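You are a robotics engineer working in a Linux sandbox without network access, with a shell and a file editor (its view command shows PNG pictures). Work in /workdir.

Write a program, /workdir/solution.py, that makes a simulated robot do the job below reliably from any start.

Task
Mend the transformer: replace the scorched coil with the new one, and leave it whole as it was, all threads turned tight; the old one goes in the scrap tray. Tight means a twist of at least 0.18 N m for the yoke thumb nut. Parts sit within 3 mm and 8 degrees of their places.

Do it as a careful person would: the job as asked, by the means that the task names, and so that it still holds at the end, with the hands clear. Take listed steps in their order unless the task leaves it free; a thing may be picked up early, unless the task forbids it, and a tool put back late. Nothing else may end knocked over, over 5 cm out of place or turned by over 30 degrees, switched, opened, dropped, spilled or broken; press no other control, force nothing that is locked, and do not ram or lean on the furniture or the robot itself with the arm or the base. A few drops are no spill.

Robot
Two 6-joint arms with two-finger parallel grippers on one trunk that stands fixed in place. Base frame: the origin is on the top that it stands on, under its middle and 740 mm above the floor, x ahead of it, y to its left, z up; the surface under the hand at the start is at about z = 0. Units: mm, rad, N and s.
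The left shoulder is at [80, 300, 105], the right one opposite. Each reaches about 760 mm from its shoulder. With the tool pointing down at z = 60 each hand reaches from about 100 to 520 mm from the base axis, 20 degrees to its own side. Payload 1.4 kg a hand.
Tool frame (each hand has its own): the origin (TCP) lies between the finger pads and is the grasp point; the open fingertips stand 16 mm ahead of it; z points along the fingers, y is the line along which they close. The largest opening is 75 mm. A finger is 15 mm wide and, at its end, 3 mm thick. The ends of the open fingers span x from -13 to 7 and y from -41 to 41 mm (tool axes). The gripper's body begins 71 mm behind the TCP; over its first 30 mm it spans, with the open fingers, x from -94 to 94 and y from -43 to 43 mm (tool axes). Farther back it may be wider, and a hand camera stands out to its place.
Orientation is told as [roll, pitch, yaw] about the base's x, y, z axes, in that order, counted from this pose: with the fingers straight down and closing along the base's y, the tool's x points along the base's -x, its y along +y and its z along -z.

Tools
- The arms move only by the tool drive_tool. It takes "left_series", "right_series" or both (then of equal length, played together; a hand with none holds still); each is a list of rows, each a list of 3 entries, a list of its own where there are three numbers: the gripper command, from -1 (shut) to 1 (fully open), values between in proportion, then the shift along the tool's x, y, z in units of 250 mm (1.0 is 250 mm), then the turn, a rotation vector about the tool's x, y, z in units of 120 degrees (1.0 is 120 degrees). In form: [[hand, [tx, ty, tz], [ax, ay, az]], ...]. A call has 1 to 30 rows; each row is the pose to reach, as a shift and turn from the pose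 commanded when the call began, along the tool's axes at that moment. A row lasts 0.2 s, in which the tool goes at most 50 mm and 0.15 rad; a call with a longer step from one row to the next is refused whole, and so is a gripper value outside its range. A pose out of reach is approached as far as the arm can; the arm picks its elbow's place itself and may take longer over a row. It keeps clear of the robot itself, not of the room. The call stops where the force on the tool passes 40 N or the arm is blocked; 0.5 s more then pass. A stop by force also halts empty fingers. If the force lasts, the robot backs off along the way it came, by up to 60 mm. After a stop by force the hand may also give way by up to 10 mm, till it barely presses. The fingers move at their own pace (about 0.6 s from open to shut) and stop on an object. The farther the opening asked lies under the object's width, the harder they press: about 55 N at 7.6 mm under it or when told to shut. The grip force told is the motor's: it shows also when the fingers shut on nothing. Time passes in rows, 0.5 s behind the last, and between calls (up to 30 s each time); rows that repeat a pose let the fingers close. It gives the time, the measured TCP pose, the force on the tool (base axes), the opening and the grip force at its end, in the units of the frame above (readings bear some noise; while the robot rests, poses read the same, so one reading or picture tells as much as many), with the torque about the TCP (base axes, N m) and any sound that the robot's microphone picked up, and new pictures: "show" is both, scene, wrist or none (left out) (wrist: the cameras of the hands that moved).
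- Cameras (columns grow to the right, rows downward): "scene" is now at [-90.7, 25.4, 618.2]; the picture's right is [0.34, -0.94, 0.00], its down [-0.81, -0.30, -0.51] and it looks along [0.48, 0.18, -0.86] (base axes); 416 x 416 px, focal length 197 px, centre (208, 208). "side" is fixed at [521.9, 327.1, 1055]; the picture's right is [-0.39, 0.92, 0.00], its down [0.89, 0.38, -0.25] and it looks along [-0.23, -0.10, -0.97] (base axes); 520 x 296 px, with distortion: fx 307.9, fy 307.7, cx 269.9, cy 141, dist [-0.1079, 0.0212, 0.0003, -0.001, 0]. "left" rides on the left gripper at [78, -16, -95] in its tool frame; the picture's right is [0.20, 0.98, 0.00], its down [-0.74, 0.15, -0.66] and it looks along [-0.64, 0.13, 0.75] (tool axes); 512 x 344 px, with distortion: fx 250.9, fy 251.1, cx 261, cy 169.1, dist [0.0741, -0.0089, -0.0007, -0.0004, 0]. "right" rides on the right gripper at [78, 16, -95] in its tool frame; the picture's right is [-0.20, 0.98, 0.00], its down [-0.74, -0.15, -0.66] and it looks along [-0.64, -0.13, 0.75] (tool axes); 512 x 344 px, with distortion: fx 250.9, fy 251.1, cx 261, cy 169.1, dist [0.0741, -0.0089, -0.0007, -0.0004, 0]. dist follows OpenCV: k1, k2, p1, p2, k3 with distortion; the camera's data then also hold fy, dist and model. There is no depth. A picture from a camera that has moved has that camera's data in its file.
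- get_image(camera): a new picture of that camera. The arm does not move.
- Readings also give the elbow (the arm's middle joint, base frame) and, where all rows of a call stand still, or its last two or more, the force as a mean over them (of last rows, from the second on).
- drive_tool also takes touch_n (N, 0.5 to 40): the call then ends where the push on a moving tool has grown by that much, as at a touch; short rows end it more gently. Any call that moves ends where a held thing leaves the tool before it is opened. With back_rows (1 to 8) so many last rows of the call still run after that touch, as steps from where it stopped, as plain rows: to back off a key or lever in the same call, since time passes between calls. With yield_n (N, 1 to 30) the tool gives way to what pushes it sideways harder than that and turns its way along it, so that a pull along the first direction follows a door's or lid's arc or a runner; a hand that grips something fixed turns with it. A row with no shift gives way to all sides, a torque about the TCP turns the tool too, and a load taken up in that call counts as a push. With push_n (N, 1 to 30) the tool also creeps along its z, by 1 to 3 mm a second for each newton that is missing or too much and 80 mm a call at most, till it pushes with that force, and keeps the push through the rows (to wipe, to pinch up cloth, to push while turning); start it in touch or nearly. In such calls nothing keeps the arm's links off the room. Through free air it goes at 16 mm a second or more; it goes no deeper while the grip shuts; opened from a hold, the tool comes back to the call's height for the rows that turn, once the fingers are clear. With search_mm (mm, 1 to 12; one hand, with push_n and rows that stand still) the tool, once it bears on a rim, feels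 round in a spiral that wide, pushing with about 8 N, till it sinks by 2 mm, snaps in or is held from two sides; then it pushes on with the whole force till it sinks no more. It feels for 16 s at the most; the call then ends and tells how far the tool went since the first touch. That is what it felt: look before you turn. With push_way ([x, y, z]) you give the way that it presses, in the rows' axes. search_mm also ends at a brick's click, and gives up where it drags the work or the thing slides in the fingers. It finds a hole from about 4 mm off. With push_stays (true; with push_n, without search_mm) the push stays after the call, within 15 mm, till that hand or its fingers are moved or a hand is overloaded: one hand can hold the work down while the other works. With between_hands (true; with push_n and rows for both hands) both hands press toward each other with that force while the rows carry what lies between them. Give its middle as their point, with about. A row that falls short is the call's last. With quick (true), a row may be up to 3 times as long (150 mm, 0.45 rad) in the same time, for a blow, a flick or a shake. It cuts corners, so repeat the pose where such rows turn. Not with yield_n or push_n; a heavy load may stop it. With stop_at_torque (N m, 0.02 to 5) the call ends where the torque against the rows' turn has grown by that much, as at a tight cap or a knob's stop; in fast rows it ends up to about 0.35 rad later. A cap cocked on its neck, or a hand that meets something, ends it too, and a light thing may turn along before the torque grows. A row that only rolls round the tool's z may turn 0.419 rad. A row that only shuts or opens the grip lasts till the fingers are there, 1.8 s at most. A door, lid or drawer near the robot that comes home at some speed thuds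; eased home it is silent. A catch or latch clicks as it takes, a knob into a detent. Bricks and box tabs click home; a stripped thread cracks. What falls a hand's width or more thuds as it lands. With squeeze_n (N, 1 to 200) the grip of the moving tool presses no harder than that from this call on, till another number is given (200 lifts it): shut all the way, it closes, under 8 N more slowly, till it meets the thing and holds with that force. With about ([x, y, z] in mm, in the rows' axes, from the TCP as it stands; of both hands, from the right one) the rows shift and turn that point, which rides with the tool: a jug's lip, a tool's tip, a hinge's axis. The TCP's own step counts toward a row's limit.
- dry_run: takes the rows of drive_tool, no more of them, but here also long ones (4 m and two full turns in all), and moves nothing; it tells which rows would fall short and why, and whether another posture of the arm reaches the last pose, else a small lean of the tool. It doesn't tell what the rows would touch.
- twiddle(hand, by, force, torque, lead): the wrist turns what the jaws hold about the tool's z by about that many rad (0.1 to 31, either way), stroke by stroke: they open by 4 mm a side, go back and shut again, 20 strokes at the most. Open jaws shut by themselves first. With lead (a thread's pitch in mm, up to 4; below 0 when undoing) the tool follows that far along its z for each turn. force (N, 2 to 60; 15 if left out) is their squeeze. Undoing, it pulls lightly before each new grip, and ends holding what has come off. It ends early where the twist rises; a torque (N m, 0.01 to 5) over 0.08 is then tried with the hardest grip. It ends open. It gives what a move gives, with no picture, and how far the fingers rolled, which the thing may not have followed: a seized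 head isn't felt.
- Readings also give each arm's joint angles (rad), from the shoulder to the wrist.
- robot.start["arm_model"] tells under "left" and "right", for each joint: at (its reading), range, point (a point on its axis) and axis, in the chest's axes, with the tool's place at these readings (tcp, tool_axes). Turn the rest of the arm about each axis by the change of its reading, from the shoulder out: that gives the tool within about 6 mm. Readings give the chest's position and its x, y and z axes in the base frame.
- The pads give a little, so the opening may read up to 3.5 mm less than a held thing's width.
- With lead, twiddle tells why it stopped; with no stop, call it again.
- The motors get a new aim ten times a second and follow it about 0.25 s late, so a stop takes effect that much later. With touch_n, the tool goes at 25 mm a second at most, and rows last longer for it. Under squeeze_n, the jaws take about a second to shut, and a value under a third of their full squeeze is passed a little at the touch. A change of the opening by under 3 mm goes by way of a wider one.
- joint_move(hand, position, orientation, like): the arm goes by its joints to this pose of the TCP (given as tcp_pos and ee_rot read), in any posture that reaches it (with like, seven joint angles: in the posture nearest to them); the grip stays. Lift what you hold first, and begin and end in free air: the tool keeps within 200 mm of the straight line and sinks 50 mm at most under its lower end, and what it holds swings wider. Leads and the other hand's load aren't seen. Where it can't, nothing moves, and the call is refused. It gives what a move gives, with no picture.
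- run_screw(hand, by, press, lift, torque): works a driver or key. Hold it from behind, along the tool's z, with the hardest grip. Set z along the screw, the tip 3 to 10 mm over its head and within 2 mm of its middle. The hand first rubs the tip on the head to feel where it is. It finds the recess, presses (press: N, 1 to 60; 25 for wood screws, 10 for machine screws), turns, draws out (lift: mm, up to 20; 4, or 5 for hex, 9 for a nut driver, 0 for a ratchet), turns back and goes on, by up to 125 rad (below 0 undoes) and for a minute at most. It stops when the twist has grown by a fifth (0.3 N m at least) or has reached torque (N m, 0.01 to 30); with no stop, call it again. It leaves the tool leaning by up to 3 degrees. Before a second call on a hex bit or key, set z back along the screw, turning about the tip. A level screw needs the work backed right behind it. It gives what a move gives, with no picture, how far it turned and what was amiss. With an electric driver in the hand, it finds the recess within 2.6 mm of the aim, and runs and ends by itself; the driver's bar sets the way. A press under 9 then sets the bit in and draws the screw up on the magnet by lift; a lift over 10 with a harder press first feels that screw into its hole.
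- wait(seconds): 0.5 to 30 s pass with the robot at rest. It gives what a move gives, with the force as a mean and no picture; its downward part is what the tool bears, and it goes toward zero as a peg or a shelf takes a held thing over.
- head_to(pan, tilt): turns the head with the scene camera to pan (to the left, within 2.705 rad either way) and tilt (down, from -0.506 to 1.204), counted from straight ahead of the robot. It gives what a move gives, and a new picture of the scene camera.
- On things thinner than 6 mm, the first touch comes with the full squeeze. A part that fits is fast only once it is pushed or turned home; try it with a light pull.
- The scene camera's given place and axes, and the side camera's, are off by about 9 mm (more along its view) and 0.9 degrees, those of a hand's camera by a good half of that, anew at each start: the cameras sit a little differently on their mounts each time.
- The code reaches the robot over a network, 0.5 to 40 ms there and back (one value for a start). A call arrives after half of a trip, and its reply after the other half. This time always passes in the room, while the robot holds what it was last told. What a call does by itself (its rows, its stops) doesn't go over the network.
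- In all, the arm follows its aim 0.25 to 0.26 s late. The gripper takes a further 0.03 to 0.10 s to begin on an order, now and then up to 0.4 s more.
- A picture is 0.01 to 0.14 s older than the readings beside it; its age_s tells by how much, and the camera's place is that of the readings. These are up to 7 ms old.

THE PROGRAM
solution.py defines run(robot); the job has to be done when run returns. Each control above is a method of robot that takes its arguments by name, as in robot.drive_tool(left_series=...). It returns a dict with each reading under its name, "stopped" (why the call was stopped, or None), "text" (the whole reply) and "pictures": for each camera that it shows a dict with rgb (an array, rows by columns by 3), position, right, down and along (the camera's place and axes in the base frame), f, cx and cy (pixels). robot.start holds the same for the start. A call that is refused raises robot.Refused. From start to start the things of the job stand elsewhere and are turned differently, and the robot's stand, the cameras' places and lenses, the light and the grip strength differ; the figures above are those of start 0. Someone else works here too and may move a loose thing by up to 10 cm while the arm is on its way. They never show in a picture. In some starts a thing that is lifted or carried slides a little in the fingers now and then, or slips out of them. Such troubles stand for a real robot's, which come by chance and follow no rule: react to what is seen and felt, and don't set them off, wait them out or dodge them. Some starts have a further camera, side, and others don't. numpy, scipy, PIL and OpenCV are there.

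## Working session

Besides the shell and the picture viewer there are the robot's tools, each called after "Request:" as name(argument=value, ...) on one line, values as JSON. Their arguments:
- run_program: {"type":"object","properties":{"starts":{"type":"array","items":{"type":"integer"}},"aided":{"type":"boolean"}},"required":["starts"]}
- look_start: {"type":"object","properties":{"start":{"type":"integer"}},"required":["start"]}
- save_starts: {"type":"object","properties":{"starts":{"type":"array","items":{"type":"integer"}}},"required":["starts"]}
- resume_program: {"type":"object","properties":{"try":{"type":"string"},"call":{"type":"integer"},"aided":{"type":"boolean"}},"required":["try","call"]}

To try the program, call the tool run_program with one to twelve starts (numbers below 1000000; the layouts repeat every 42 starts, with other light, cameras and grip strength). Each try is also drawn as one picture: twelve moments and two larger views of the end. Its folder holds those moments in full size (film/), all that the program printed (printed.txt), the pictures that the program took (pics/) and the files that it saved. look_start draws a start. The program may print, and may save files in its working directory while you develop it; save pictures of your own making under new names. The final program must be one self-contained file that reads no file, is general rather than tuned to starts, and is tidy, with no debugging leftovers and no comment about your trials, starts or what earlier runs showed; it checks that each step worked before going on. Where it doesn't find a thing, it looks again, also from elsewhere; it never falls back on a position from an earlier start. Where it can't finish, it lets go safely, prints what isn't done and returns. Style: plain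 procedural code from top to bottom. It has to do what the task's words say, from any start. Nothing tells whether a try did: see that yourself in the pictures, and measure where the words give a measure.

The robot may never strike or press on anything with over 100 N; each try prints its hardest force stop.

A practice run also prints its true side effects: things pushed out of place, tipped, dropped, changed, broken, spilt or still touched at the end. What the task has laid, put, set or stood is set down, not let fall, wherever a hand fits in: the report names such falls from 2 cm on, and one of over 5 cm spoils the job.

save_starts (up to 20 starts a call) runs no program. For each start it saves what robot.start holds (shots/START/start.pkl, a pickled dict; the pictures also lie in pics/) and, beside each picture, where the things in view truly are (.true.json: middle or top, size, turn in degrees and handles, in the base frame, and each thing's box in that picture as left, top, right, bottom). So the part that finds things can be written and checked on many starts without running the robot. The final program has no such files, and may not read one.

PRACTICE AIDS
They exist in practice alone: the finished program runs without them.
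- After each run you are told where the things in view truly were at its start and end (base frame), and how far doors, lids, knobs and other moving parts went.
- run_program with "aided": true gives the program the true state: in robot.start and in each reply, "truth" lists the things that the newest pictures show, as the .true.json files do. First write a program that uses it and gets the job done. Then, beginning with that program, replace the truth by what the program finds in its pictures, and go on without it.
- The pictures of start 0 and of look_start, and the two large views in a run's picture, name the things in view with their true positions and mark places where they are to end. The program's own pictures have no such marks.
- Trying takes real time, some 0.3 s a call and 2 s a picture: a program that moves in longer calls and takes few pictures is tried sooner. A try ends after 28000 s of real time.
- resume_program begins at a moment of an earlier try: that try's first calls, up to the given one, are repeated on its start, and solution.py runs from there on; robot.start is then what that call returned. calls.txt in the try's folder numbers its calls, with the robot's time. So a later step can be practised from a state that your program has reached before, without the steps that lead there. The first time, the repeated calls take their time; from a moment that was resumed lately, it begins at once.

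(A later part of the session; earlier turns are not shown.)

```bash
cd /workdir; grep -v "^#\|   spot\|  rise\|  twist" runs/025_start14/log.txt | cut -c1-200 | tail -120
```

```text
STEP survey ()
fingers [1.   0.98 0.93 0.94 0.89] [-0.6 -3.9 -0.2 | 0.1 -0.1 -0.2]
pick out transformer left [0.01 0.43 0.58 0.06 0.05] (433.2 128.2 -6.3 | yaw -135.1 lean 1.5)
pick out transformer left [0.64] (432.3 117.1 2.5 | yaw -134.9 lean 0.5)
  watch transformer 0.96 (433.1 116.9 0.1 | yaw -134.8 lean 0.3) [ -0.08   4.84  -7.17  -7.29 -16.61   6.04]
  watch transformer 0.92 (431.9 118.4 0.9 | yaw -134.9 lean 0.3) [ -0.07   5.55  -8.2   -5.33 -16.51   6.45]
  watch transformer 0.91 (433.6 119.1 0.8 | yaw -135.1 lean 0.6) [ -0.19   5.67  -7.86  -5.78 -20.13  -5.71]
pick out tray left [0.   0.85 0.69 0.71 0.73 0.04 0.6  0.  ] (264.2 183.7 -4.3 | yaw 20.7 lean 0.5)
pick out new coil left [0.   0.05 0.03 0.57 0.03 0.03 0.11 0.09] (267.0 -96.8 -1.4 | yaw 8.3 lean 0.5)
CHECKPOINT 20 next step 1
STEP bring ('first nut', 'bench')
strokes [ 0.08 -0.16  3.54] radius 394
  watch transformer 0.94 (431.5 120.6 0.1 | yaw -135.0 lean 0.7) [  0.39   4.02  -5.77  -5.21 -16.78   1.55]
  watch transformer 0.94 (432.4 119.3 0.4 | yaw -135.3 lean 0.6) [  0.48   4.76  -6.91  -7.59 -17.07  -2.44]
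  watch transformer 0.97 (432.8 118.0 0.4 | yaw -135.4 lean 0.4) [  0.59   4.58  -6.26  -9.51 -16.65  -2.92]
  watch transformer 0.88 (434.1 119.4 0.9 | yaw -135.3 lean 0.6) [  0.48   4.19  -4.99 -11.18 -16.14  -2.43]
  watch transformer 0.91 (434.1 119.3 1.1 | yaw -135.4 lean 0.6) [  0.56   4.11  -4.96 -10.98 -17.96  -3.5 ]
  watch transformer 0.93 (433.5 118.5 0.8 | yaw -135.5 lean 0.4) [  0.67   4.2   -4.92 -10.81 -19.57  -4.51]
  pull 9.0
free place first nut 0.19 (342.9 363.2 0.0 | yaw 169.8 lean 0.0)
  load 0.53 slid [-1.5 -0.4 -13.2 | 0.1 -2.1 -0.0]
SETBACK the first nut slipped out of the fingers
SETBACK the left arm was stopped: stopped in row 1 (left hand): the held thing left the tool; the commanded pose is now the measured one
STEP bring ('first nut', 'bench')
pick out first nut left [0.88] (353.6 365.5 -0.4 | yaw -0.1 lean 1.1)
CHECKPOINT 62 next step 2
STEP bring ('second nut', 'bench')
strokes [0.4  0.99 3.21] radius 452
  watch transformer 0.76 (431.4 115.8 -0.2 | yaw -135.6 lean 0.4) [  0.66   4.43  -5.14 -10.57 -20.53  -4.92]
  watch transformer 0.81 (431.9 116.1 -0.4 | yaw -135.7 lean 0.4) [  0.14   4.71  -5.64 -11.56 -20.39  -6.49]
  watch transformer 0.79 (432.9 117.3 0.0 | yaw -135.6 lean 0.3) [ -0.22   3.74  -4.7  -12.6  -20.18  -7.6 ]
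  watch transformer 0.96 (434.9 117.0 -1.3 | yaw -135.6 lean 0.6) [ -0.13   2.96  -3.83 -13.21 -19.94  -8.08]
  watch transformer 0.95 (433.8 117.1 -1.2 | yaw -135.9 lean 0.6) [ -0.47   1.42  -2.03 -13.16 -20.6  -11.35]
  watch transformer 0.94 (433.5 117.6 -0.8 | yaw -135.9 lean 0.6) [ -0.79   0.8   -1.62 -12.92 -21.   -12.57]
  watch transformer 0.94 (433.4 117.7 -0.9 | yaw -136.0 lean 0.6) [ -0.91   0.74  -1.64 -12.68 -21.39 -12.98]
  pull 0.8
  watch transformer 0.89 (433.0 117.6 -0.5 | yaw -136.1 lean 0.5) [ -1.02   0.61  -1.6  -12.46 -21.66 -13.31]
  pull 7.1
free place second nut 0.35 (279.6 367.9 0.0 | yaw -166.5 lean 0.0)
  load 0.94 slid [2.5 0.1 2.4 | -0.0 -0.8 0.0]
set down second nut (278.8 367.5 -0.8 | yaw -166.6 lean 0.3) -1.0
  watch second nut 0.97 (277.8 368.0 -0.2 | yaw -166.5 lean 0.1) [ -1.17   0.64  -1.66 -12.34 -21.88 -13.41]
CHECKPOINT 122 next step 3
STEP bring ('yoke', 'bench')
grasp yoke bench 0.91 yaw 0.0 tilt 0.0
  watch transformer 0.96 (433.1 117.1 1.3 | yaw -136.3 lean 0.1) [ -1.17   0.64  -1.66 -12.34 -21.88 -13.41]
  watch transformer 0.89 (433.2 118.2 0.6 | yaw -136.0 lean 0.2) [ -1.44   0.13   0.01 -12.85 -21.96 -12.88]
  watch transformer 0.88 (433.3 118.3 0.7 | yaw -135.9 lean 0.2) [ -1.13   0.3    0.05 -13.02 -22.19 -13.01]
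free place yoke 0.93 (142.8 1.2 0.0 | yaw -74.5 lean 0.0)
SETBACK the yoke slipped out of the fingers
STEP bring ('yoke', 'bench')
pick out yoke left [0.34] (288.7 157.6 28.7 | yaw 75.5 lean 20.4)
CHECKPOINT 136 next step 4
STEP bring ('old coil', 'tray')
grasp old coil tray 4.71 yaw 3.14 tilt 0.4
  watch transformer 0.98 (434.7 118.6 0.8 | yaw -135.8 lean 0.3) [ -0.73   0.42   0.28 -13.32 -22.34 -13.18]
  watch transformer 0.95 (433.6 118.2 0.4 | yaw -135.9 lean 0.2) [ -0.28   0.94   0.24 -13.14 -23.15 -13.45]
  watch transformer 0.95 (432.6 116.6 0.4 | yaw -136.0 lean 0.3) [  0.07   0.98   0.6  -13.33 -23.5  -13.57]
  watch tray 0.97 (260.7 183.1 -0.5 | yaw 19.3 lean 0.2) [ -0.28   0.55   1.49 -13.74 -23.69 -13.64]
  load 0.73 slid [0.5 0.1 -0.7 | 0.0 -0.1 0.1]
     on thing [-6.6 12.6 135.2 | 1.4 -1.7 151.3]
SETBACK the left arm has met something
STEP bring ('old coil', 'tray')
  watch tray 1.0 (260.9 182.3 -0.3 | yaw 19.0 lean 0.1) [ -0.28   0.55   1.49 -13.74 -23.69 -13.64]
  load 0.71 slid [0.5 0.1 -0.7 | 0.1 0.1 0.1]
     on thing [-9.6 10.3 135.6 | 1.2 -0.7 150.3]
SETBACK the left arm has met something
STEP bring ('old coil', 'tray')
  watch tray 0.8 (260.0 181.3 -0.4 | yaw 19.1 lean 0.1) [ -0.28   0.55   1.49 -13.74 -23.69 -13.64]
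  load 0.71 slid [0.5 0.1 -0.8 | 0.1 0.1 0.1]
     on thing [-5.5 8.7 137.2 | 0.4 -0.0 150.0]
SETBACK the left arm has met something
STEP bring ('old coil', 'tray')
  watch tray 0.9 (259.9 181.4 -0.6 | yaw 19.0 lean 0.0) [ -0.28   0.55   1.49 -13.74 -23.69 -13.64]
  load 0.69 slid [0.5 0.2 -0.8 | 0.1 0.1 0.1]
     on thing [-6.3 8.0 138.6 | 0.1 -0.4 149.6]
SETBACK the left arm has met something
STEP bring ('old coil', 'tray')
  watch tray 1.0 (260.1 181.5 -0.4 | yaw 19.2 lean 0.0) [ -0.28   0.55   1.49 -13.74 -23.69 -13.64]
  load 0.76 slid [2.1 0.1 2.4 | 0.1 -3.2 -0.1]
     on thing [-5.7 7.5 133.8 | -4.3 1.3 149.6]
SETBACK the left arm has met something
STEP bring ('old coil', 'tray')
  watch tray 0.95 (260.4 180.5 -0.3 | yaw 18.8 lean 0.1) [ -0.28   0.55   1.49 -13.74 -23.69 -13.64]
  load 0.73 slid [2.1 0.1 2.3 | 0.2 -3.2 -0.0]
     on thing [-6.7 7.5 138.8 | -3.9 1.6 150.6]
SETBACK the left arm has met something
STEP bring ('old coil', 'tray')
  watch tray 1.0 (260.5 179.9 -0.6 | yaw 19.0 lean 0.0) [ -0.28   0.55   1.49 -13.74 -23.69 -13.64]
  load 0.74 slid [2.1 0.1 2.3 | 0.2 -3.2 -0.0]
     on thing [-3.9 6.6 140.1 | -3.9 1.7 149.6]
SETBACK the left arm has met something
STEP bring ('old coil', 'tray')
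  watch tray 1.0 (260.7 179.5 -0.2 | yaw 19.1 lean 0.1) [ -0.28   0.55   1.49 -13.74 -23.69 -13.64]
  load 0.72 slid [2.1 0.1 2.3 | 0.2 -3.2 -0.0]
     on thing [-6.8 6.6 138.0 | -3.7 1.1 149.6]
SETBACK the left arm has met something
free place old coil 0.5 (325.8 459.3 0.0 | yaw -149.1 lean 0.0)
  load 0.79 slid [2.1 0.1 2.2 | 0.1 -3.3 -0.1]
set down old coil (326.0 458.6 0.0 | yaw -149.1 lean 0.0) -0.1
  watch old coil 0.85 (325.2 459.9 -0.0 | yaw -148.6 lean 0.6) [ -0.28   0.55   1.49 -13.74 -23.69 -13.64]
```

View /workdir/runs/025_start14/film.png

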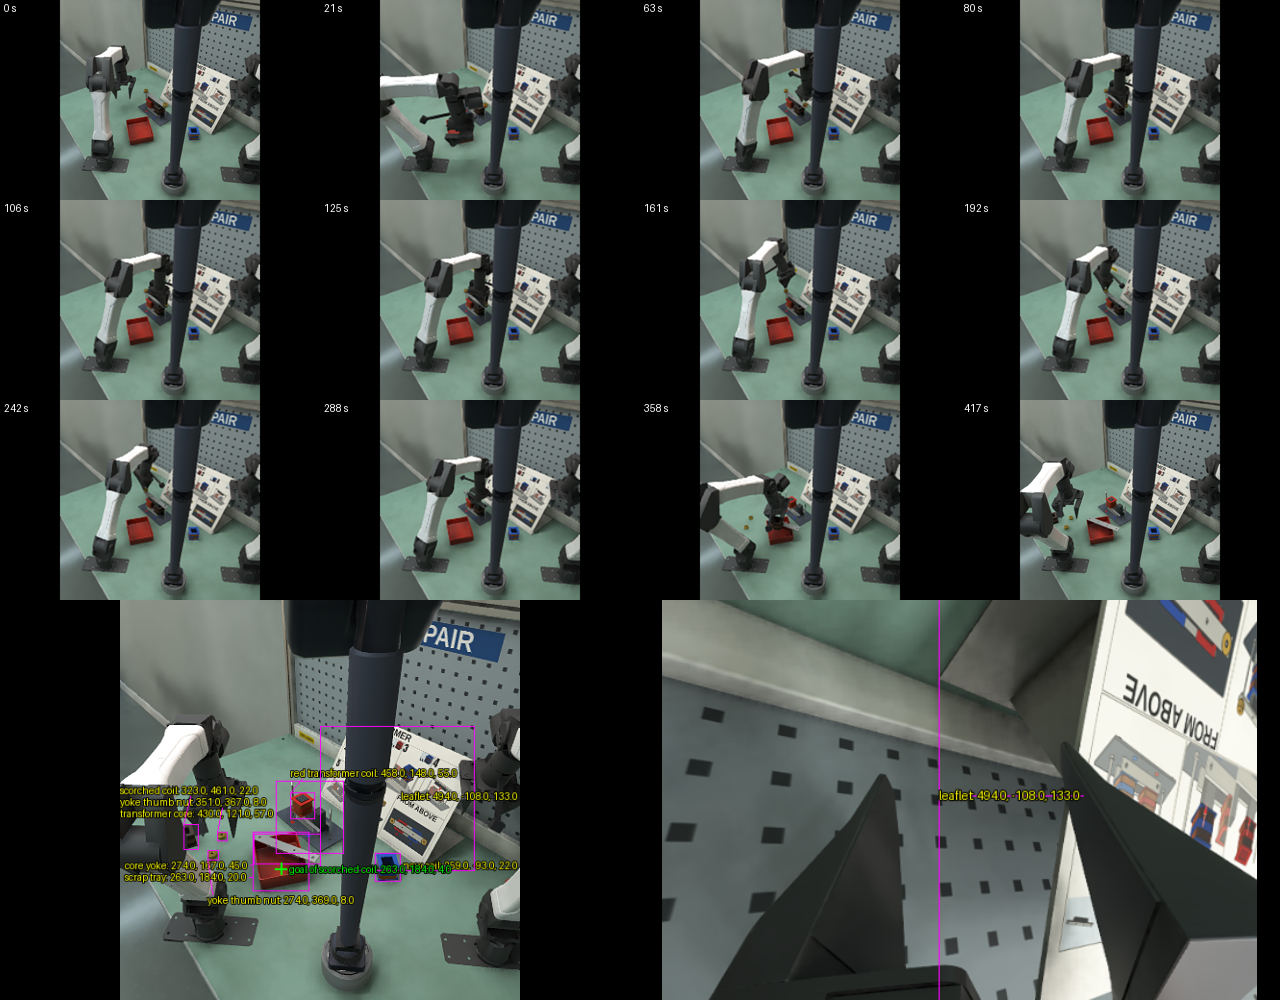

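```bash
cd /workdir && grep -v "^#\|   spot\|  rise\|  twist" runs/025_start41/log.txt | cut -c1-170 | sed -n '/old coil/,$p' | head -130; ls runs/025_start41/*.jpg | tail -30
```

```text
STEP bring ('old coil', 'tray')
grasp old coil tray 0.79 yaw 0.0 tilt 0.0
  watch transformer 1.0 (146.0 177.5 1.2 | yaw -126.5 lean 0.7) [ -0.46   5.17  10.39  28.29  11.79 -61.13]
  watch transformer 0.98 (145.6 178.3 0.9 | yaw -126.2 lean 0.6) [ -0.39   6.12  10.71  28.37  11.77 -60.8 ]
  watch transformer 0.97 (145.1 178.5 0.8 | yaw -126.3 lean 0.6) [ -0.17   7.16  10.99  28.11  11.79 -61.06]
  watch tray 0.34 (473.4 294.1 14.2 | yaw 145.3 lean 1.1) [ -0.13   8.13  11.22  27.84  11.9  -61.67]
SETBACK the tray isn't where it was
pick out tray left [0.39] (478.5 333.0 -8.4 | yaw 55.4 lean 1.0)
STEP bring ('old coil', 'tray')
  watch tray 0.87 (477.2 330.3 -5.5 | yaw 55.4 lean 0.8) [ -0.13   8.13  11.22  27.84  11.9  -61.67]
  load 0.67 slid [0.6 -0.1 2.4 | -0.0 -1.0 -0.3]
     on thing [-5.5 4.7 146.5 | 3.7 -10.8 -149.5]
set down old coil (467.4 330.7 0.8 | yaw -94.5 lean 0.1) 2.3
  watch old coil 0.76 (467.1 331.2 1.8 | yaw -94.2 lean 0.3) [ -0.13   8.13  11.22  27.84  11.9  -61.67]
CHECKPOINT 149 next step 5
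STEP bring ('new coil', 'transformer')
grasp new coil transformer 2.27 yaw 1.57 tilt 0.1
  watch new coil 0.82 (237.0 101.6 -0.6 | yaw 105.0 lean 0.2) [ -0.13   8.13  11.22  27.84  11.9  -61.67]
  watch new coil 0.78 (234.6 101.1 -0.4 | yaw 104.9 lean 0.4) [ -0.13   8.13  11.22  27.84  11.9  -61.67]
  watch new coil 0.74 (234.1 101.1 -0.3 | yaw 104.9 lean 0.4) [ -0.13   8.13  11.22  27.84  11.9  -61.67]
SETBACK the new coil slipped out of the fingers
STEP bring ('new coil', 'transformer')
pick out new coil left [0.81] (231.7 104.8 -0.9 | yaw 105.9 lean 0.5)
grasp new coil transformer 2.21 yaw 1.57 tilt 0.1
  watch new coil 0.83 (231.8 103.0 -0.6 | yaw 105.9 lean 0.4) [ -0.13   8.13  11.22  27.84  11.9  -61.67]
  watch new coil 0.8 (229.7 102.3 -0.3 | yaw 105.7 lean 0.5) [ -0.13   8.13  11.22  27.84  11.9  -61.67]
  watch new coil 0.76 (229.2 102.5 -0.5 | yaw 105.7 lean 0.6) [ -0.13   8.13  11.22  27.84  11.9  -61.67]
  watch transformer 0.92 (145.9 178.2 0.6 | yaw -126.3 lean 0.3) [ -0.13   8.13  11.22  27.84  11.9  -61.67]
  load 0.64 slid [0.7 -0.1 -0.6 | -0.2 -0.6 -0.0]
     on thing [39.1 -4.1 137.5 | 0.2 -1.0 -90.2]
  watch transformer 1.0 (145.8 178.7 0.4 | yaw -126.1 lean 0.3) [ -0.11   8.27  11.37  28.03  11.93 -61.5 ]
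  load 0.65 slid [0.7 -0.1 -0.6 | -0.1 -0.5 0.1]
     on thing [39.3 -2.5 89.6 | -0.3 -0.1 -90.1]
  watch transformer 1.0 (145.7 178.6 0.1 | yaw -126.1 lean 0.4) [  0.13   8.58  11.43  27.97  11.99 -61.46]
  load 0.62 slid [0.7 -0.1 -0.6 | -0.1 -0.6 0.0]
     on thing [38.4 -0.8 85.8 | -0.4 -0.1 -90.0]
  watch transformer 1.0 (145.0 178.3 -0.2 | yaw -126.2 lean 0.4) [  0.37   8.8   11.5   27.97  12.13 -61.37]
  load 0.61 slid [0.7 0.6 -0.6 | 0.1 -0.6 0.1]
     on thing [38.9 0.6 72.7 | -0.3 -0.1 -90.2]
  watch transformer 0.93 (144.3 178.5 -0.1 | yaw -126.2 lean 0.5) [  0.4    8.87  11.57  27.99  12.44 -61.37]
  load 0.79 slid [0.7 -0.2 -0.6 | -0.2 -0.5 0.1]
     on thing [38.8 -0.6 33.7 | 0.2 0.3 -90.1]
  watch transformer 0.87 (144.9 178.4 0.0 | yaw -126.3 lean 0.4) [  0.26   8.99  11.56  27.96  12.86 -61.73]
  on seat new coil 0.97 [-0.3 -0.5 0.8 | 0.2 0.1 0.1]
CHECKPOINT 186 next step 6
STEP bring ('yoke', 'transformer')
grasp yoke transformer 0.21 yaw 0.0 tilt 0.0
  watch yoke 0.95 (327.4 527.2 -4.1 | yaw 8.9 lean 0.8) [  0.27   9.09  11.73  27.92  13.27 -61.68]
  watch yoke 0.91 (327.9 524.9 -3.1 | yaw 8.7 lean 0.5) [  0.27   9.09  11.73  27.92  13.27 -61.68]
  watch yoke 0.82 (328.8 523.0 -3.1 | yaw 8.3 lean 0.7) [  0.27   9.09  11.73  27.92  13.27 -61.68]
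  watch transformer 0.99 (146.3 180.3 0.3 | yaw -126.5 lean 0.2) [  0.27   9.09  11.73  27.92  13.27 -61.68]
  load 0.75 slid [-0.7 -0.2 0.1 | -0.3 0.0 -0.3]
     on thing [4.1 -3.9 132.4 | -1.3 -1.1 0.2]
  watch transformer 0.99 (146.4 179.4 0.3 | yaw -126.3 lean 0.2) [  0.27   9.09  11.73  27.92  13.27 -61.68]
  load 0.72 slid [-0.6 -0.2 -0.1 | 0.0 0.0 -0.3]
     on thing [1.3 -1.7 103.4 | -1.1 -0.3 -0.5]
  watch transformer 1.0 (146.0 178.9 0.3 | yaw -126.4 lean 0.1) [  0.27   9.09  11.73  27.92  13.27 -61.68]
  load 0.76 slid [-0.7 -0.1 0.1 | -0.3 0.2 -0.3]
     on thing [1.8 -0.4 99.1 | -0.2 0.0 0.2]
  watch transformer 1.0 (146.6 179.7 0.2 | yaw -126.1 lean 0.2) [  0.27   9.09  11.73  27.92  13.27 -61.68]
  load 0.83 slid [-0.8 -0.1 0.2 | -0.4 0.0 -0.4]
     on thing [0.8 -0.1 87.3 | 0.3 -0.3 -0.0]
  watch transformer 0.99 (146.4 179.4 0.4 | yaw -126.2 lean 0.1) [  0.27   9.09  11.73  27.92  13.27 -61.68]
  load 0.89 slid [-0.8 -0.1 0.2 | -0.4 -0.3 -0.4]
     on thing [0.2 -0.1 78.6 | 0.2 -0.6 -0.0]
  watch transformer 0.77 (145.9 178.9 0.5 | yaw -126.4 lean 0.1) [  0.27   9.09  11.73  27.92  13.27 -61.68]
  on seat yoke 0.79 [0.9 0.1 -0.8 | 0.4 -0.7 0.1]
CHECKPOINT 212 next step 7
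STEP screw_on ('first nut',)
grasp first nut transformer 1.38 yaw 2.62 tilt 0.0
  watch first nut 0.91 (235.7 372.9 -1.5 | yaw -130.1 lean 0.3) [  0.26   8.98  12.    27.83  13.2  -61.65]
  watch first nut 0.9 (236.7 371.3 -3.8 | yaw -130.1 lean 0.1) [  0.26   8.98  12.    27.83  13.2  -61.65]
  watch first nut 0.96 (237.2 370.0 -3.3 | yaw -130.0 lean 0.1) [  0.26   8.98  12.    27.83  13.2  -61.65]
SETBACK the first nut slipped out of the fingers
STEP screw_on ('first nut',)
pick out first nut left [0.85] (239.9 373.6 17.4 | yaw -104.1 lean 170.3)
righting first nut 9.4 roll -2.97 -> -1.61 hand (244.7 378.9 15.9 | yaw 47.7 lean 32.7)
  watch first nut 0.88 (241.4 372.3 1.5 | yaw -78.7 lean 170.8) [  0.26   8.98  12.    27.83  13.2  -61.65]
  watch first nut 0.81 (238.5 369.8 7.1 | yaw -81.9 lean 171.3) [  0.26   8.98  12.    27.83  13.2  -61.65]
  watch first nut 0.94 (238.9 370.3 9.9 | yaw -82.4 lean 172.2) [  0.26   8.98  12.    27.83  13.2  -61.65]
free place first nut 0.36 (307.7 334.7 0.0 | yaw -145.0 lean 0.0)
  load 0.66 slid [0.2 0.2 -0.8 | -0.1 0.1 -0.0]
set down first nut (300.7 341.1 8.8 | yaw -145.3 lean 91.6) -4.9
pick out first nut left [0.44] (300.4 347.3 15.3 | yaw 47.4 lean 178.5)
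righting first nut 13.53 roll 3.12 -> 1.95 hand (301.9 344.1 14.8 | yaw -65.9 lean 19.0)
  watch first nut 0.53 (300.6 348.4 15.2 | yaw 21.9 lean 174.9) [  0.26   8.98  12.    27.83  13.2  -61.65]
  watch first nut 0.6 (299.8 345.4 16.7 | yaw 18.3 lean 174.6) [  0.26   8.98  12.    27.83  13.2  -61.65]
  watch first nut 0.53 (300.0 344.1 17.6 | yaw 16.4 lean 174.3) [  0.26   8.98  12.    27.83  13.2  -61.65]
free place first nut 0.38 (287.8 331.9 0.0 | yaw 35.0 lean 0.0)
  load 0.16 slid [-0.5 0.0 -3.5 | -0.0 -0.5 -0.0]
set down first nut (282.0 339.3 9.2 | yaw 34.7 lean 111.4) -8.5
pick out first nut left [0.89] (279.2 340.4 13.3 | yaw -21.8 lean 178.3)
righting first nut 17.85 roll 3.11 -> 1.81 hand (280.0 344.8 12.4 | yaw 79.9 lean 24.5)
  watch first nut 0.97 (278.0 336.2 -3.5 | yaw -14.3 lean 178.8) [  0.26   8.98  12.    27.83  13.2  -61.65]
  watch first nut 0.69 (277.5 338.1 1.6 | yaw -23.6 lean 178.4) [  0.26   8.98  12.    27.83  13.2  -61.65]
  watch first nut 0.66 (279.0 337.4 4.5 | yaw -64.9 lean 177.6) [  0.26   8.98  12.    27.83  13.2  -61.65]
free place first nut 0.4 (287.8 331.9 0.0 | yaw 35.0 lean 0.0)
  load 0.53 slid [0.5 0.0 3.0 | 0.0 1.1 0.0]
set down first nut (281.8 338.0 10.7 | yaw 34.3 lean 103.4) -5.7
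pick out first nut left [0.09] (900.3 231.7 17.0 | yaw 177.4 lean 179.2)
pick out first nut left [0.42] (280.1 340.6 15.4 | yaw -11.4 lean 176.8)
righting first nut 13.24 roll -3.09 -> -1.93 hand (280.4 337.2 15.0 | yaw -85.6 lean 16.4)
  watch first nut 0.0 (280.1 340.6 15.4 | yaw -175.4 lean 176.8) [  0.26   8.98  12.    27.83  13.2  -61.65]
SETBACK the first nut isn't where it was
STEP screw_on ('first nut',)
pick out first nut left [0.01] (537.7 44.0 0.6 | yaw 1.3 lean 1.4)
pick out first nut left [0.34] (280.5 341.2 15.9 | yaw 117.3 lean 176.8)
righting first nut 13.05 roll 3.09 -> 2.06 hand (282.7 339.8 15.7 | yaw -32.3 lean 11.6)
  watch first nut 0.0 (280.5 341.2 15.9 | yaw 59.3 lean 176.8) [  0.26   8.98  12.    27.83  13.2  -61.65]
SETBACK the first nut isn't where it was
STEP screw_on ('first nut',)
pick out first nut left [0.37] (278.0 342.6 0.1 | yaw 20.3 lean 1.0)
grasp first nut transformer 0.58 yaw 0.0 tilt 0.0
  watch first nut 0.47 (281.2 341.5 -3.0 | yaw 21.6 lean 3.8) [  0.26   8.98  12.    27.83  13.2  -61.65]
SETBACK the first nut isn't where it was
STEP screw_on ('first nut',)
pick out first nut left [0.41] (281.0 342.1 14.7 | yaw 64.8 lean 176.7)
righting first nut 15.16 roll 3.08 -> 2.06 hand (282.8 340.2 14.6 | yaw -47.3 lean 11.5)
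  watch first nut 0.53 (280.7 342.7 14.8 | yaw -11.6 lean 175.1) [  0.26   8.98  12.    27.83  13.2  -61.65]
  watch first nut 0.48 (280.1 341.2 14.5 | yaw -13.4 lean 174.7) [  0.26   8.98  12.    27.83  13.2  -61.65]
SETBACK the first nut isn't where it was
STEP screw_on ('first nut',)
pick out first nut left [0.42] (281.5 343.0 13.7 | yaw -125.9 lean 178.6)
righting first nut 18.05 roll 3.12 -> 1.82 hand (285.4 345.1 12.8 | yaw 27.5 lean 24.8)
  watch first nut 0.49 (278.3 340.9 13.6 | yaw 77.2 lean 179.2) [  0.26   8.98  12.    27.83  13.2  -61.65]
SETBACK the first nut isn't where it was
STEP screw_on ('first nut',)
pick out first nut left [0.34] (282.4 341.4 14.7 | yaw 24.0 lean 178.9)
righting first nut 14.78 roll -3.12 -> -1.95 hand (283.7 338.3 14.2 | yaw -67.4 lean 18.4)
  watch first nut 0.53 (281.2 342.3 16.7 | yaw 39.4 lean 173.0) [  0.26   8.98  12.    27.83  13.2  -61.65]
runs/025_start41/o_226_spot_firs.jpg
runs/025_start41/o_228_watch.jpg
runs/025_start41/o_230_watch.jpg
runs/025_start41/o_232_watch.jpg
runs/025_start41/o_247_spot_firs.jpg
runs/025_start41/o_249_watch.jpg
runs/025_start41/o_251_watch.jpg
runs/025_start41/o_253_watch.jpg
runs/025_start41/o_269_spot_firs.jpg
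runs/025_start41/o_271_watch.jpg
runs/025_start41/o_273_watch.jpg
runs/025_start41/o_275_watch.jpg
runs/025_start41/o_291_spot_firs.jpg
runs/025_start41/o_293_spot_firs.jpg
runs/025_start41/o_295_lost.jpg
runs/025_start41/o_299_spot_firs.jpg
runs/025_start41/o_301_spot_firs.jpg
runs/025_start41/o_303_lost.jpg
runs/025_start41/o_307_spot_firs.jpg
runs/025_start41/o_309_lost.jpg
runs/025_start41/o_313_spot_firs.jpg
runs/025_start41/o_315_watch.jpg
runs/025_start41/o_317_lost.jpg
runs/025_start41/o_322_spot_firs.jpg
runs/025_start41/o_324_lost.jpg
runs/025_start41/o_328_spot_firs.jpg
runs/025_start41/o_330_watch.jpg
runs/025_start41/o_332_lost.jpg
runs/025_start41/o_337_spot_firs.jpg
runs/025_start41/o_339_lost.jpg
```

```bash
cd /workdir && grep -h "SETBACK\|TIGHT\|FEEL\|slid" runs/025_start11/log.txt | cut -c1-100; echo; grep -h "SETBACK\|TIGHT\|FEEL\|slid\|STEP\|twist" runs/025_start0/log.txt | cut -c1-100
```

```text
  load 0.8 slid [1.4 -0.2 1.1 | 0.0 0.8 -0.0]
  load 0.83 slid [-1.0 -0.0 -0.5 | -0.0 -0.2 0.0]
  load 0.97 slid [-0.6 -0.0 -0.0 | 0.0 -0.2 0.1]
  load 0.71 slid [0.1 -0.0 -0.2 | -0.2 -0.1 0.0]
  load 0.63 slid [0.7 0.1 -0.5 | -0.1 -0.3 0.0]
  load 0.72 slid [-0.2 0.0 -0.2 | -0.0 -0.3 -0.0]
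  load 0.69 slid [-0.2 0.1 -0.2 | -0.0 -0.2 -0.0]
  load 0.67 slid [-0.2 0.0 -0.2 | -0.1 -0.2 -0.0]
  load 0.65 slid [-0.2 0.0 -0.2 | -0.1 -0.2 0.0]
  load 0.88 slid [0.0 0.1 -0.4 | 0.0 -0.1 0.0]
  load 0.9 slid [-0.3 -0.1 0.2 | 0.0 -0.4 -0.0]
  load 0.89 slid [-0.1 -0.1 0.1 | 0.1 -0.2 -0.0]
  load 0.9 slid [-0.2 -0.1 0.2 | -0.0 -0.2 0.0]
  load 0.86 slid [-0.3 -0.0 0.0 | 0.0 -0.6 -0.0]
  load 0.86 slid [-0.3 -0.1 0.0 | 0.0 -0.9 -0.0]
  load 0.68 slid [0.3 -0.1 0.0 | 0.0 0.2 0.0]
  load 0.71 slid [0.2 -0.2 0.1 | 0.0 0.1 0.0]
  load 0.75 slid [0.3 -0.1 0.1 | 0.0 0.1 0.0]
  load 0.94 slid [0.4 -0.1 0.0 | 0.0 -0.1 0.0]
  load 1.0 slid [0.4 -0.1 0.0 | 0.0 -0.5 0.0]
  load 0.86 slid [0.0 -0.1 -0.5 | 0.0 -0.5 0.0]
  load 0.91 slid [0.1 -0.1 -0.5 | 0.0 -0.6 -0.0]
  load 0.93 slid [0.1 -0.1 -0.5 | 0.0 -0.6 -0.0]
  load 0.98 slid [0.0 -0.1 -0.3 | 0.0 -0.6 -0.0]
  load 1.0 slid [0.1 -0.1 -0.3 | 0.0 -0.8 -0.0]
TIGHT 0.55
TIGHT 0.515

STEP survey ()
STEP bring ('first nut', 'bench')
  load 0.91 slid [0.9 0.3 0.1 | -0.1 -0.6 0.0]
STEP bring ('second nut', 'bench')
  load 0.92 slid [-0.3 0.2 -0.9 | -0.0 -0.3 -0.0]
STEP bring ('yoke', 'bench')
  load 0.97 slid [-0.7 0.1 0.2 | 0.0 -0.6 0.2]
STEP bring ('old coil', 'tray')
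  load 0.68 slid [0.8 0.2 -0.2 | -0.0 -0.0 -0.0]
STEP bring ('new coil', 'transformer')
  load 0.68 slid [0.9 0.2 2.3 | -0.0 -2.3 0.0]
  load 0.65 slid [0.8 0.2 2.2 | 0.0 -2.2 0.1]
  load 0.67 slid [0.8 0.2 2.2 | 0.0 -2.2 0.0]
  load 0.67 slid [0.9 0.2 2.1 | 0.0 -2.1 -0.0]
FEEL 0
  load 0.66 slid [0.8 0.2 2.2 | 0.1 -2.1 0.0]
  load 0.87 slid [1.2 0.2 1.8 | 0.0 -2.6 0.1]
STEP bring ('yoke', 'transformer')
  load 0.79 slid [-0.5 0.1 0.6 | -0.0 -2.1 0.1]
  load 0.85 slid [-0.3 0.1 0.5 | 0.0 -2.3 0.1]
  load 0.84 slid [-0.3 0.1 0.4 | 0.0 -2.2 0.1]
  load 0.89 slid [-0.4 0.1 0.4 | 0.1 -2.6 0.1]
FEEL 0
  load 0.8 slid [-0.5 0.1 0.6 | -0.0 -2.6 0.1]
FEEL 1
  load 0.83 slid [-0.3 0.1 0.6 | -0.0 -2.7 0.1]
FEEL 2
  load 0.86 slid [-0.4 0.1 0.7 | -0.0 -2.6 0.1]
FEEL 3
  load 0.85 slid [-0.4 0.1 0.5 | 0.1 -2.3 0.2]
  load 0.86 slid [-0.3 0.1 0.5 | 0.1 -2.5 0.2]
STEP screw_on ('first nut',)
  load 0.8 slid [0.2 0.2 -0.3 | -0.1 -0.4 -0.0]
  load 0.79 slid [0.2 0.2 -0.3 | -0.1 -0.4 -0.0]
  load 0.8 slid [0.3 0.2 -0.3 | -0.1 -0.5 -0.0]
  load 0.93 slid [0.4 0.1 -0.3 | -0.0 -0.8 -0.0]
  load 0.9 slid [0.3 0.1 -0.3 | -0.0 -0.9 -0.0]
STEP screw_on ('second nut',)
  load 0.93 slid [-0.0 0.2 -0.5 | -0.1 -0.2 0.0]
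  load 0.88 slid [-0.0 0.3 -0.5 | -0.1 -0.0 0.0]
  load 0.94 slid [-0.0 0.2 -0.5 | -0.1 -0.1 0.0]
  load 0.96 slid [0.1 0.2 -0.7 | -0.1 0.1 0.0]
FEEL 0
  load 0.97 slid [0.1 0.2 -0.7 | -0.1 0.0 0.0]
FEEL 1
  load 1.0 slid [0.2 0.2 -0.8 | -0.1 -0.1 0.0]
  load 1.0 slid [0.1 0.2 -0.9 | -0.1 -0.3 0.0]
STEP tighten ('second nut',)
  twist 0.38
  twist 0.38
  twist 0.33
  twist 0.51
  twist 0.32
  twist 0.39
  twist 0.31
  twist 0.38
  twist 0.45
  twist 0.48
  twist 0.48
  twist 0.48
  twist 0.56
TIGHT 0.52
STEP tighten ('first nut',)
  twist 0.22
  twist 0.31
  twist 0.34
  twist 0.32
  twist 0.39
  twist 0.4
  twist 0.41
  twist 0.39
  twist 0.53
  twist 0.47
  twist 0.44
  twist 0.43
  twist 0.34
  twist 0.34
  twist 0.45
  twist 0.39
  twist 0.53
  twist 0.64
TIGHT 0.585
```

```bash
cd /workdir && cat dev/tr.py; python3 dev/tr.py 025_start41 216 276 "yoke thumb nut" | cut -c1-260; grep "^#2[1-4][0-9] " runs/025_start41/log.txt | cut -c1-250; ls runs/025_start41/pics | sed -n '60,100p'
```

```text
import pickle,sys
L=pickle.load(open(f'runs/{sys.argv[1]}/log.pkl','rb')); a,b=int(sys.argv[2]),int(sys.argv[3]); names=sys.argv[4].split(',')
last=None
for e in L:
    if not a<=e['n']<=b: continue
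    o=' | '.join('%s %s y%s t%s %s'%(t['name'][-4:],[int(x) for x in t['centre']],int(t['yaw']),t['tilt'],[int(x) for x in t['foot_top_z']]) for t in e['r'].get('truth',[]) if 'centre' in t and any(n in t['name'] for n in names))
    if o!=last and o:
        h='left' if 'left_series' in e['kw'] else 'right'
        print(e['n'],'T%5.2f'%e['r'][h+'_torque'][2],'Fz%5.1f'%e['r'][h+'_contact_force'][2],'g%4.1f'%e['r'][h+'_finger_gap'],o); last=o
216 T 0.05 Fz  1.4 g47.8  nut [301, 434, 8] y-11 t0 [0, 16] |  nut [249, 367, 8] y41 t0 [0, 16]
220 T 0.01 Fz  0.5 g24.4  nut [301, 434, 8] y-11 t0 [0, 16] |  nut [249, 366, 9] y41 t0 [1, 17]
221 T-0.01 Fz -2.2 g24.1  nut [301, 434, 8] y-11 t0 [0, 16] |  nut [246, 365, 22] y35 t1 [13, 30]
222 T 0.04 Fz -0.8 g 0.0  nut [301, 434, 8] y-11 t0 [0, 16] |  nut [253, 368, 8] y35 t0 [0, 16]
234 T 0.12 Fz 10.2 g24.4  nut [301, 434, 8] y-11 t1 [0, 16] |  nut [251, 370, 8] y31 t1 [0, 16]
235 T 0.01 Fz -2.3 g24.4  nut [301, 434, 8] y-11 t0 [0, 16] |  nut [252, 369, 14] y31 t2 [6, 22]
236 T-0.05 Fz -1.8 g24.1  nut [301, 434, 8] y-11 t0 [0, 16] |  nut [321, 334, 147] y-110 t79 [130, 165]
238 T 0.03 Fz  1.4 g24.1  nut [301, 434, 8] y-11 t0 [0, 16] |  nut [311, 337, 72] y-112 t80 [55, 89]
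239 T-0.01 Fz -1.3 g24.1  nut [301, 434, 8] y-11 t0 [0, 16] |  nut [313, 336, 33] y-111 t80 [16, 50]
240 T-0.01 Fz  4.3 g24.1  nut [301, 434, 8] y-11 t0 [0, 16] |  nut [314, 336, 13] y-111 t80 [-4, 30]
242 T 0.00 Fz  7.8 g24.1  nut [301, 434, 8] y-11 t0 [0, 16] |  nut [314, 336, 13] y-112 t80 [-4, 30]
243 T 0.02 Fz  5.0 g24.1  nut [301, 434, 8] y-11 t0 [0, 16] |  nut [314, 336, 13] y-113 t81 [-4, 30]
244 T 0.05 Fz  0.5 g36.0  nut [301, 434, 8] y-11 t0 [0, 16] |  nut [313, 338, 13] y-144 t90 [-3, 29]
255 T-0.02 Fz  0.0 g25.8  nut [301, 434, 8] y-11 t0 [0, 16] |  nut [314, 337, 13] y-144 t90 [-3, 28]
256 T-0.03 Fz -2.0 g25.8  nut [301, 434, 8] y-11 t0 [0, 16] |  nut [314, 337, 36] y-143 t90 [21, 52]
257 T 0.05 Fz  0.8 g25.8  nut [301, 434, 8] y-11 t0 [0, 16] |  nut [296, 332, 159] y141 t150 [145, 173]
259 T 0.00 Fz  1.4 g25.8  nut [301, 434, 8] y-11 t0 [0, 16] |  nut [297, 329, 81] y141 t151 [67, 95]
260 T-0.01 Fz  1.1 g25.8  nut [301, 434, 8] y-11 t0 [0, 16] |  nut [298, 332, 42] y141 t151 [28, 56]
261 T-0.06 Fz  0.1 g25.8  nut [301, 434, 8] y-11 t0 [0, 16] |  nut [298, 332, 16] y141 t151 [2, 30]
262 T 0.02 Fz  1.5 g25.8  nut [301, 434, 8] y-11 t0 [0, 16] |  nut [298, 332, 13] y141 t151 [-1, 27]
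264 T 0.03 Fz  5.9 g25.8  nut [301, 434, 8] y-11 t0 [0, 16] |  nut [298, 331, 13] y141 t151 [-1, 27]
266 T 0.01 Fz  0.7 g35.7  nut [301, 434, 8] y-11 t0 [0, 16] |  nut [292, 334, 8] y143 t180 [0, 16]
267 T 0.01 Fz -1.8 g35.7  nut [301, 434, 8] y-11 t0 [0, 16] |  nut [292, 334, 8] y141 t180 [0, 16]
#210 drive_tool left 1 {'show': 'none'} t 458.4 p [145.3, 171.2, 101.7] [0.021, -0.052, -2.15] F [0.1, -0.5, -0.5] T [-0.03, 0.0, -0.01] gap 45.8 0.1 []
#211 drive_tool left 4 {'show': 'none'} t 459.7 p [145.1, 171.9, 129.9] [0.021, -0.052, -2.15] F [-0.1, 1.5, -1.7] T [-0.05, -0.04, 0.01] gap 45.8 0.1 []
#212 drive_tool left 1 {'show': 'wrist'} t 460.4 p [145.1, 171.8, 130.0] [0.021, -0.052, -2.152] F [-0.2, 1.6, -1.6] T [-0.03, 0.03, -0.01] gap 45.8 0.0 []
#213 drive_tool left 24 {'show': 'none'} t 467.1 p [245.7, 368.5, 155.8] [-0.012, -0.049, 0.394] F [-1.7, -1.1, -1.7] T [-0.03, 0.03, -0.05] gap 47.8 0.2 []
#214 drive_tool left 1 {'show': 'wrist'} t 467.8 p [245.7, 368.5, 155.8] [-0.012, -0.049, 0.394] F [-1.5, -1.2, -0.8] T [0.0, 0.03, -0.03] gap 47.8 0.0 []
#215 drive_tool left 13 {'show': 'none'} t 471.1 p [246.4, 373.4, 40.8] [-0.016, -0.042, 0.407] F [-0.3, -0.8, 0.6] T [0.0, 0.05, 0.08] gap 47.8 0.0 []
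#216 drive_tool left 1 {'show': 'wrist'} t 471.9 p [246.4, 373.4, 40.8] [-0.016, -0.042, 0.407] F [0.4, -0.2, 1.4] T [0.02, 0.01, 0.05] gap 47.8 0.0 []
#217 drive_tool left 4 {'show': 'none'} t 473.4 p [248.0, 369.9, 17.4] [-0.016, -0.042, 0.41] F [0.6, 1.1, 1.1] T [0.02, 0.03, -0.03] gap 47.8 0.1 []
#218 drive_tool left 1 {'show': 'wrist'} t 474.1 p [248.0, 369.9, 17.4] [-0.016, -0.04, 0.41] F [0.6, 1.4, 1.0] T [0.01, 0.0, -0.02] gap 47.8 0.2 []
#219 drive_tool left 3 {'show': 'none'} t 475.4 p [250.1, 369.5, 20.3] [-0.014, -0.045, 0.408] F [-1.2, -0.1, -1.6] T [-0.01, -0.01, -0.06] gap 47.8 0.0 []
#220 drive_tool left 1 {'show': 'none'} t 476.3 p [250.5, 369.5, 21.7] [-0.016, -0.049, 0.409] F [-2.4, 0.2, 0.5] T [0.0, -0.01, 0.01] gap 24.4 57.6 []
#221 drive_tool left 6 {'show': 'none'} t 478.0 p [248.4, 369.5, 44.4] [-0.014, -0.051, 0.41] F [0.8, -0.7, -2.2] T [0.0, -0.02, -0.01] gap 24.1 57.6 []
#222 drive_tool left 20 {'show': 'none'} t 480.3 p [253.7, 309.1, 164.7] [-0.031, -0.044, 0.339] F [-0.3, -0.3, -0.8] T [-0.01, -0.04, 0.04] gap 0.0 28.9 ['stopped in row 8 (left hand): the held thing left the tool; the commanded pose is now the meas
#223 drive_tool left 1 {'show': 'none'} t 481.0 p [253.6, 309.7, 164.6] [-0.03, -0.044, 0.342] F [-3.9, -1.4, -3.5] T [-0.01, -0.07, 0.01] gap 0.0 28.9 []
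#224 drive_tool left 1 {'show': 'none'} t 481.9 p [253.8, 309.7, 164.6] [-0.031, -0.044, 0.338] F [-0.7, -0.4, -1.0] T [0.02, -0.03, 0.0] gap 44.9 0.1 []
#225 drive_tool left 6 {'show': 'none'} t 483.6 p [221.5, 306.2, 168.1] [-0.016, -0.042, 0.129] F [1.5, 1.0, 1.9] T [-0.02, 0.0, 0.06] gap 44.9 0.0 []
#226 drive_tool left 1 {'show': 'wrist'} t 484.4 p [221.5, 306.2, 168.1] [-0.016, -0.042, 0.129] F [2.0, 0.0, 1.2] T [-0.04, -0.02, 0.02] gap 44.9 0.1 []
#227 drive_tool left 10 {'show': 'none'} t 488.6 p [265.1, 413.6, 165.7] [-0.162, 0.045, 0.843] F [-1.9, -1.5, -1.6] T [0.01, 0.04, -0.02] gap 47.8 0.1 []
#228 drive_tool left 1 {'show': 'wrist'} t 489.4 p [265.1, 413.7, 165.7] [-0.162, 0.045, 0.843] F [-1.2, -1.2, -0.4] T [0.02, 0.04, -0.05] gap 47.8 0.0 []
#229 drive_tool left 15 {'show': 'none'} t 493.1 p [257.7, 378.8, 28.9] [-0.038, 0.543, 0.846] F [0.8, 1.5, 0.1] T [0.05, 0.04, -0.05] gap 47.8 0.0 []
#230 drive_tool left 1 {'show': 'wrist'} t 493.8 p [257.7, 378.9, 28.8] [-0.038, 0.543, 0.846] F [-0.9, 0.9, 1.2] T [-0.03, 0.07, -0.03] gap 47.8 0.0 []
#231 drive_tool left 4 {'show': 'none'} t 495.3 p [256.1, 379.1, 15.1] [-0.044, 0.555, 0.843] F [2.1, 0.8, 8.7] T [0.24, 0.11, -0.14] gap 47.8 0.0 []
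#232 drive_tool left 1 {'show': 'wrist'} t 496.0 p [256.1, 379.1, 15.1] [-0.044, 0.555, 0.843] F [1.2, 2.0, 9.2] T [0.26, 0.08, -0.13] gap 47.8 0.1 []
#233 drive_tool left 3 {'show': 'none'} t 497.3 p [256.4, 378.6, 15.0] [-0.042, 0.558, 0.845] F [3.0, 3.6, 9.8] T [0.18, 0.14, -0.2] gap 47.8 0.1 []
#234 drive_tool left 1 {'show': 'none'} t 498.3 p [254.1, 378.2, 14.2] [-0.028, 0.565, 0.852] F [-0.6, 1.0, 10.2] T [0.57, -0.44, 0.12] gap 24.4 58.4 []
#235 drive_tool left 5 {'show': 'none'} t 499.8 p [254.9, 377.8, 21.4] [-0.036, 0.574, 0.846] F [1.2, 1.0, -2.3] T [0.02, -0.01, 0.01] gap 24.4 58.3 []
#236 drive_tool left 28 {'show': 'none'} t 506.7 p [314.2, 343.7, 158.3] [-0.01, -0.805, -0.908] F [-1.7, -1.6, -1.8] T [0.07, 0.02, -0.05] gap 24.1 58.2 []
#237 drive_tool left 1 {'show': 'wrist'} t 507.4 p [314.2, 343.7, 158.3] [-0.01, -0.805, -0.908] F [-1.9, -1.4, -2.9] T [0.09, -0.01, 0.0] gap 24.1 58.0 []
#238 drive_tool left 7 {'show': 'none'} t 509.6 p [303.5, 349.4, 82.1] [-0.005, -0.806, -0.923] F [0.2, -1.1, 1.4] T [0.01, 0.04, 0.03] gap 24.1 58.4 []
#239 drive_tool left 5 {'show': 'none'} t 511.1 p [305.0, 346.8, 43.2] [-0.012, -0.808, -0.911] F [-1.7, 0.1, -1.3] T [0.03, 0.01, -0.01] gap 24.1 58.0 []
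#240 drive_tool left 6 {'show': 'none'} t 512.8 p [305.8, 347.3, 22.9] [-0.014, -0.81, -0.904] F [-0.2, 2.2, 4.3] T [-0.02, 0.11, -0.01] gap 24.1 57.7 []
#241 drive_tool left 3 {'show': 'none'} t 513.9 p [306.0, 347.2, 22.7] [-0.014, -0.811, -0.904] F [-1.9, 1.4, 6.6] T [0.02, 0.16, 0.01] gap 24.1 58.4 []
#242 drive_tool left 3 {'show': 'none'} t 515.1 p [306.2, 347.2, 22.5] [-0.016, -0.819, -0.899] F [-2.3, 0.9, 7.8] T [0.01, 0.15, 0.0] gap 24.1 58.3 []
#243 drive_tool left 1 {'show': 'none'} t 515.8 p [306.1, 347.3, 22.4] [-0.02, -0.822, -0.895] F [-2.2, -1.2, 5.0] T [0.01, 0.14, 0.02] gap 24.1 58.2 []
#244 drive_tool left 1 {'show': 'none'} t 517.1 p [306.2, 347.7, 23.0] [-0.019, -0.824, -0.892] F [-0.4, 0.1, 0.5] T [-0.02, -0.02, 0.05] gap 36.0 0.1 []
#245 drive_tool left 4 {'show': 'none'} t 518.5 p [295.6, 360.1, 31.4] [-0.031, -0.817, -0.885] F [-0.6, -1.4, -1.8] T [0.05, 0.0, 0.02] gap 36.0 0.0 []
#246 drive_tool left 21 {'show': 'none'} t 523.4 p [283.2, 331.8, 160.2] [-0.026, -0.04, 0.227] F [-2.4, 0.8, -2.2] T [0.0, 0.01, 0.0] gap 36.0 0.2 []
#247 drive_tool left 1 {'show': 'wrist'} t 524.1 p [283.2, 331.8, 160.2] [-0.026, -0.04, 0.227] F [-2.9, 0.8, -1.3] T [0.0, -0.04, -0.04] gap 36.0 0.0 []
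#248 drive_tool left 15 {'show': 'none'} t 529.2 p [324.2, 300.7, 156.5] [0.134, 0.244, -1.051] F [-2.3, 1.8, -1.5] T [-0.04, -0.02, 0.0] gap 48.1 0.0 []
#249 drive_tool left 1 {'show': 'wrist'} t 529.9 p [324.2, 300.6, 156.5] [0.134, 0.244, -1.051] F [-1.9, 0.3, -1.6] T [-0.04, -0.07, 0.06] gap 48.1 0.1 []
137_left.png
139_left.json
139_left.png
141_left.json
141_left.png
147_left.json
147_left.png
154_left.json
154_left.png
157_left.json
157_left.png
159_left.json
159_left.png
161_left.json
161_left.png
168_left.json
168_left.png
171_left.json
171_left.png
173_left.json
173_left.png
181_left.json
181_left.png
183_left.json
183_left.png
185_left.json
185_left.png
188_left.json
188_left.png
196_left.json
196_left.png
199_left.json
199_left.png
201_left.json
201_left.png
203_left.json
203_left.png
208_left.json
208_left.png
210_left.json
210_left.png
```

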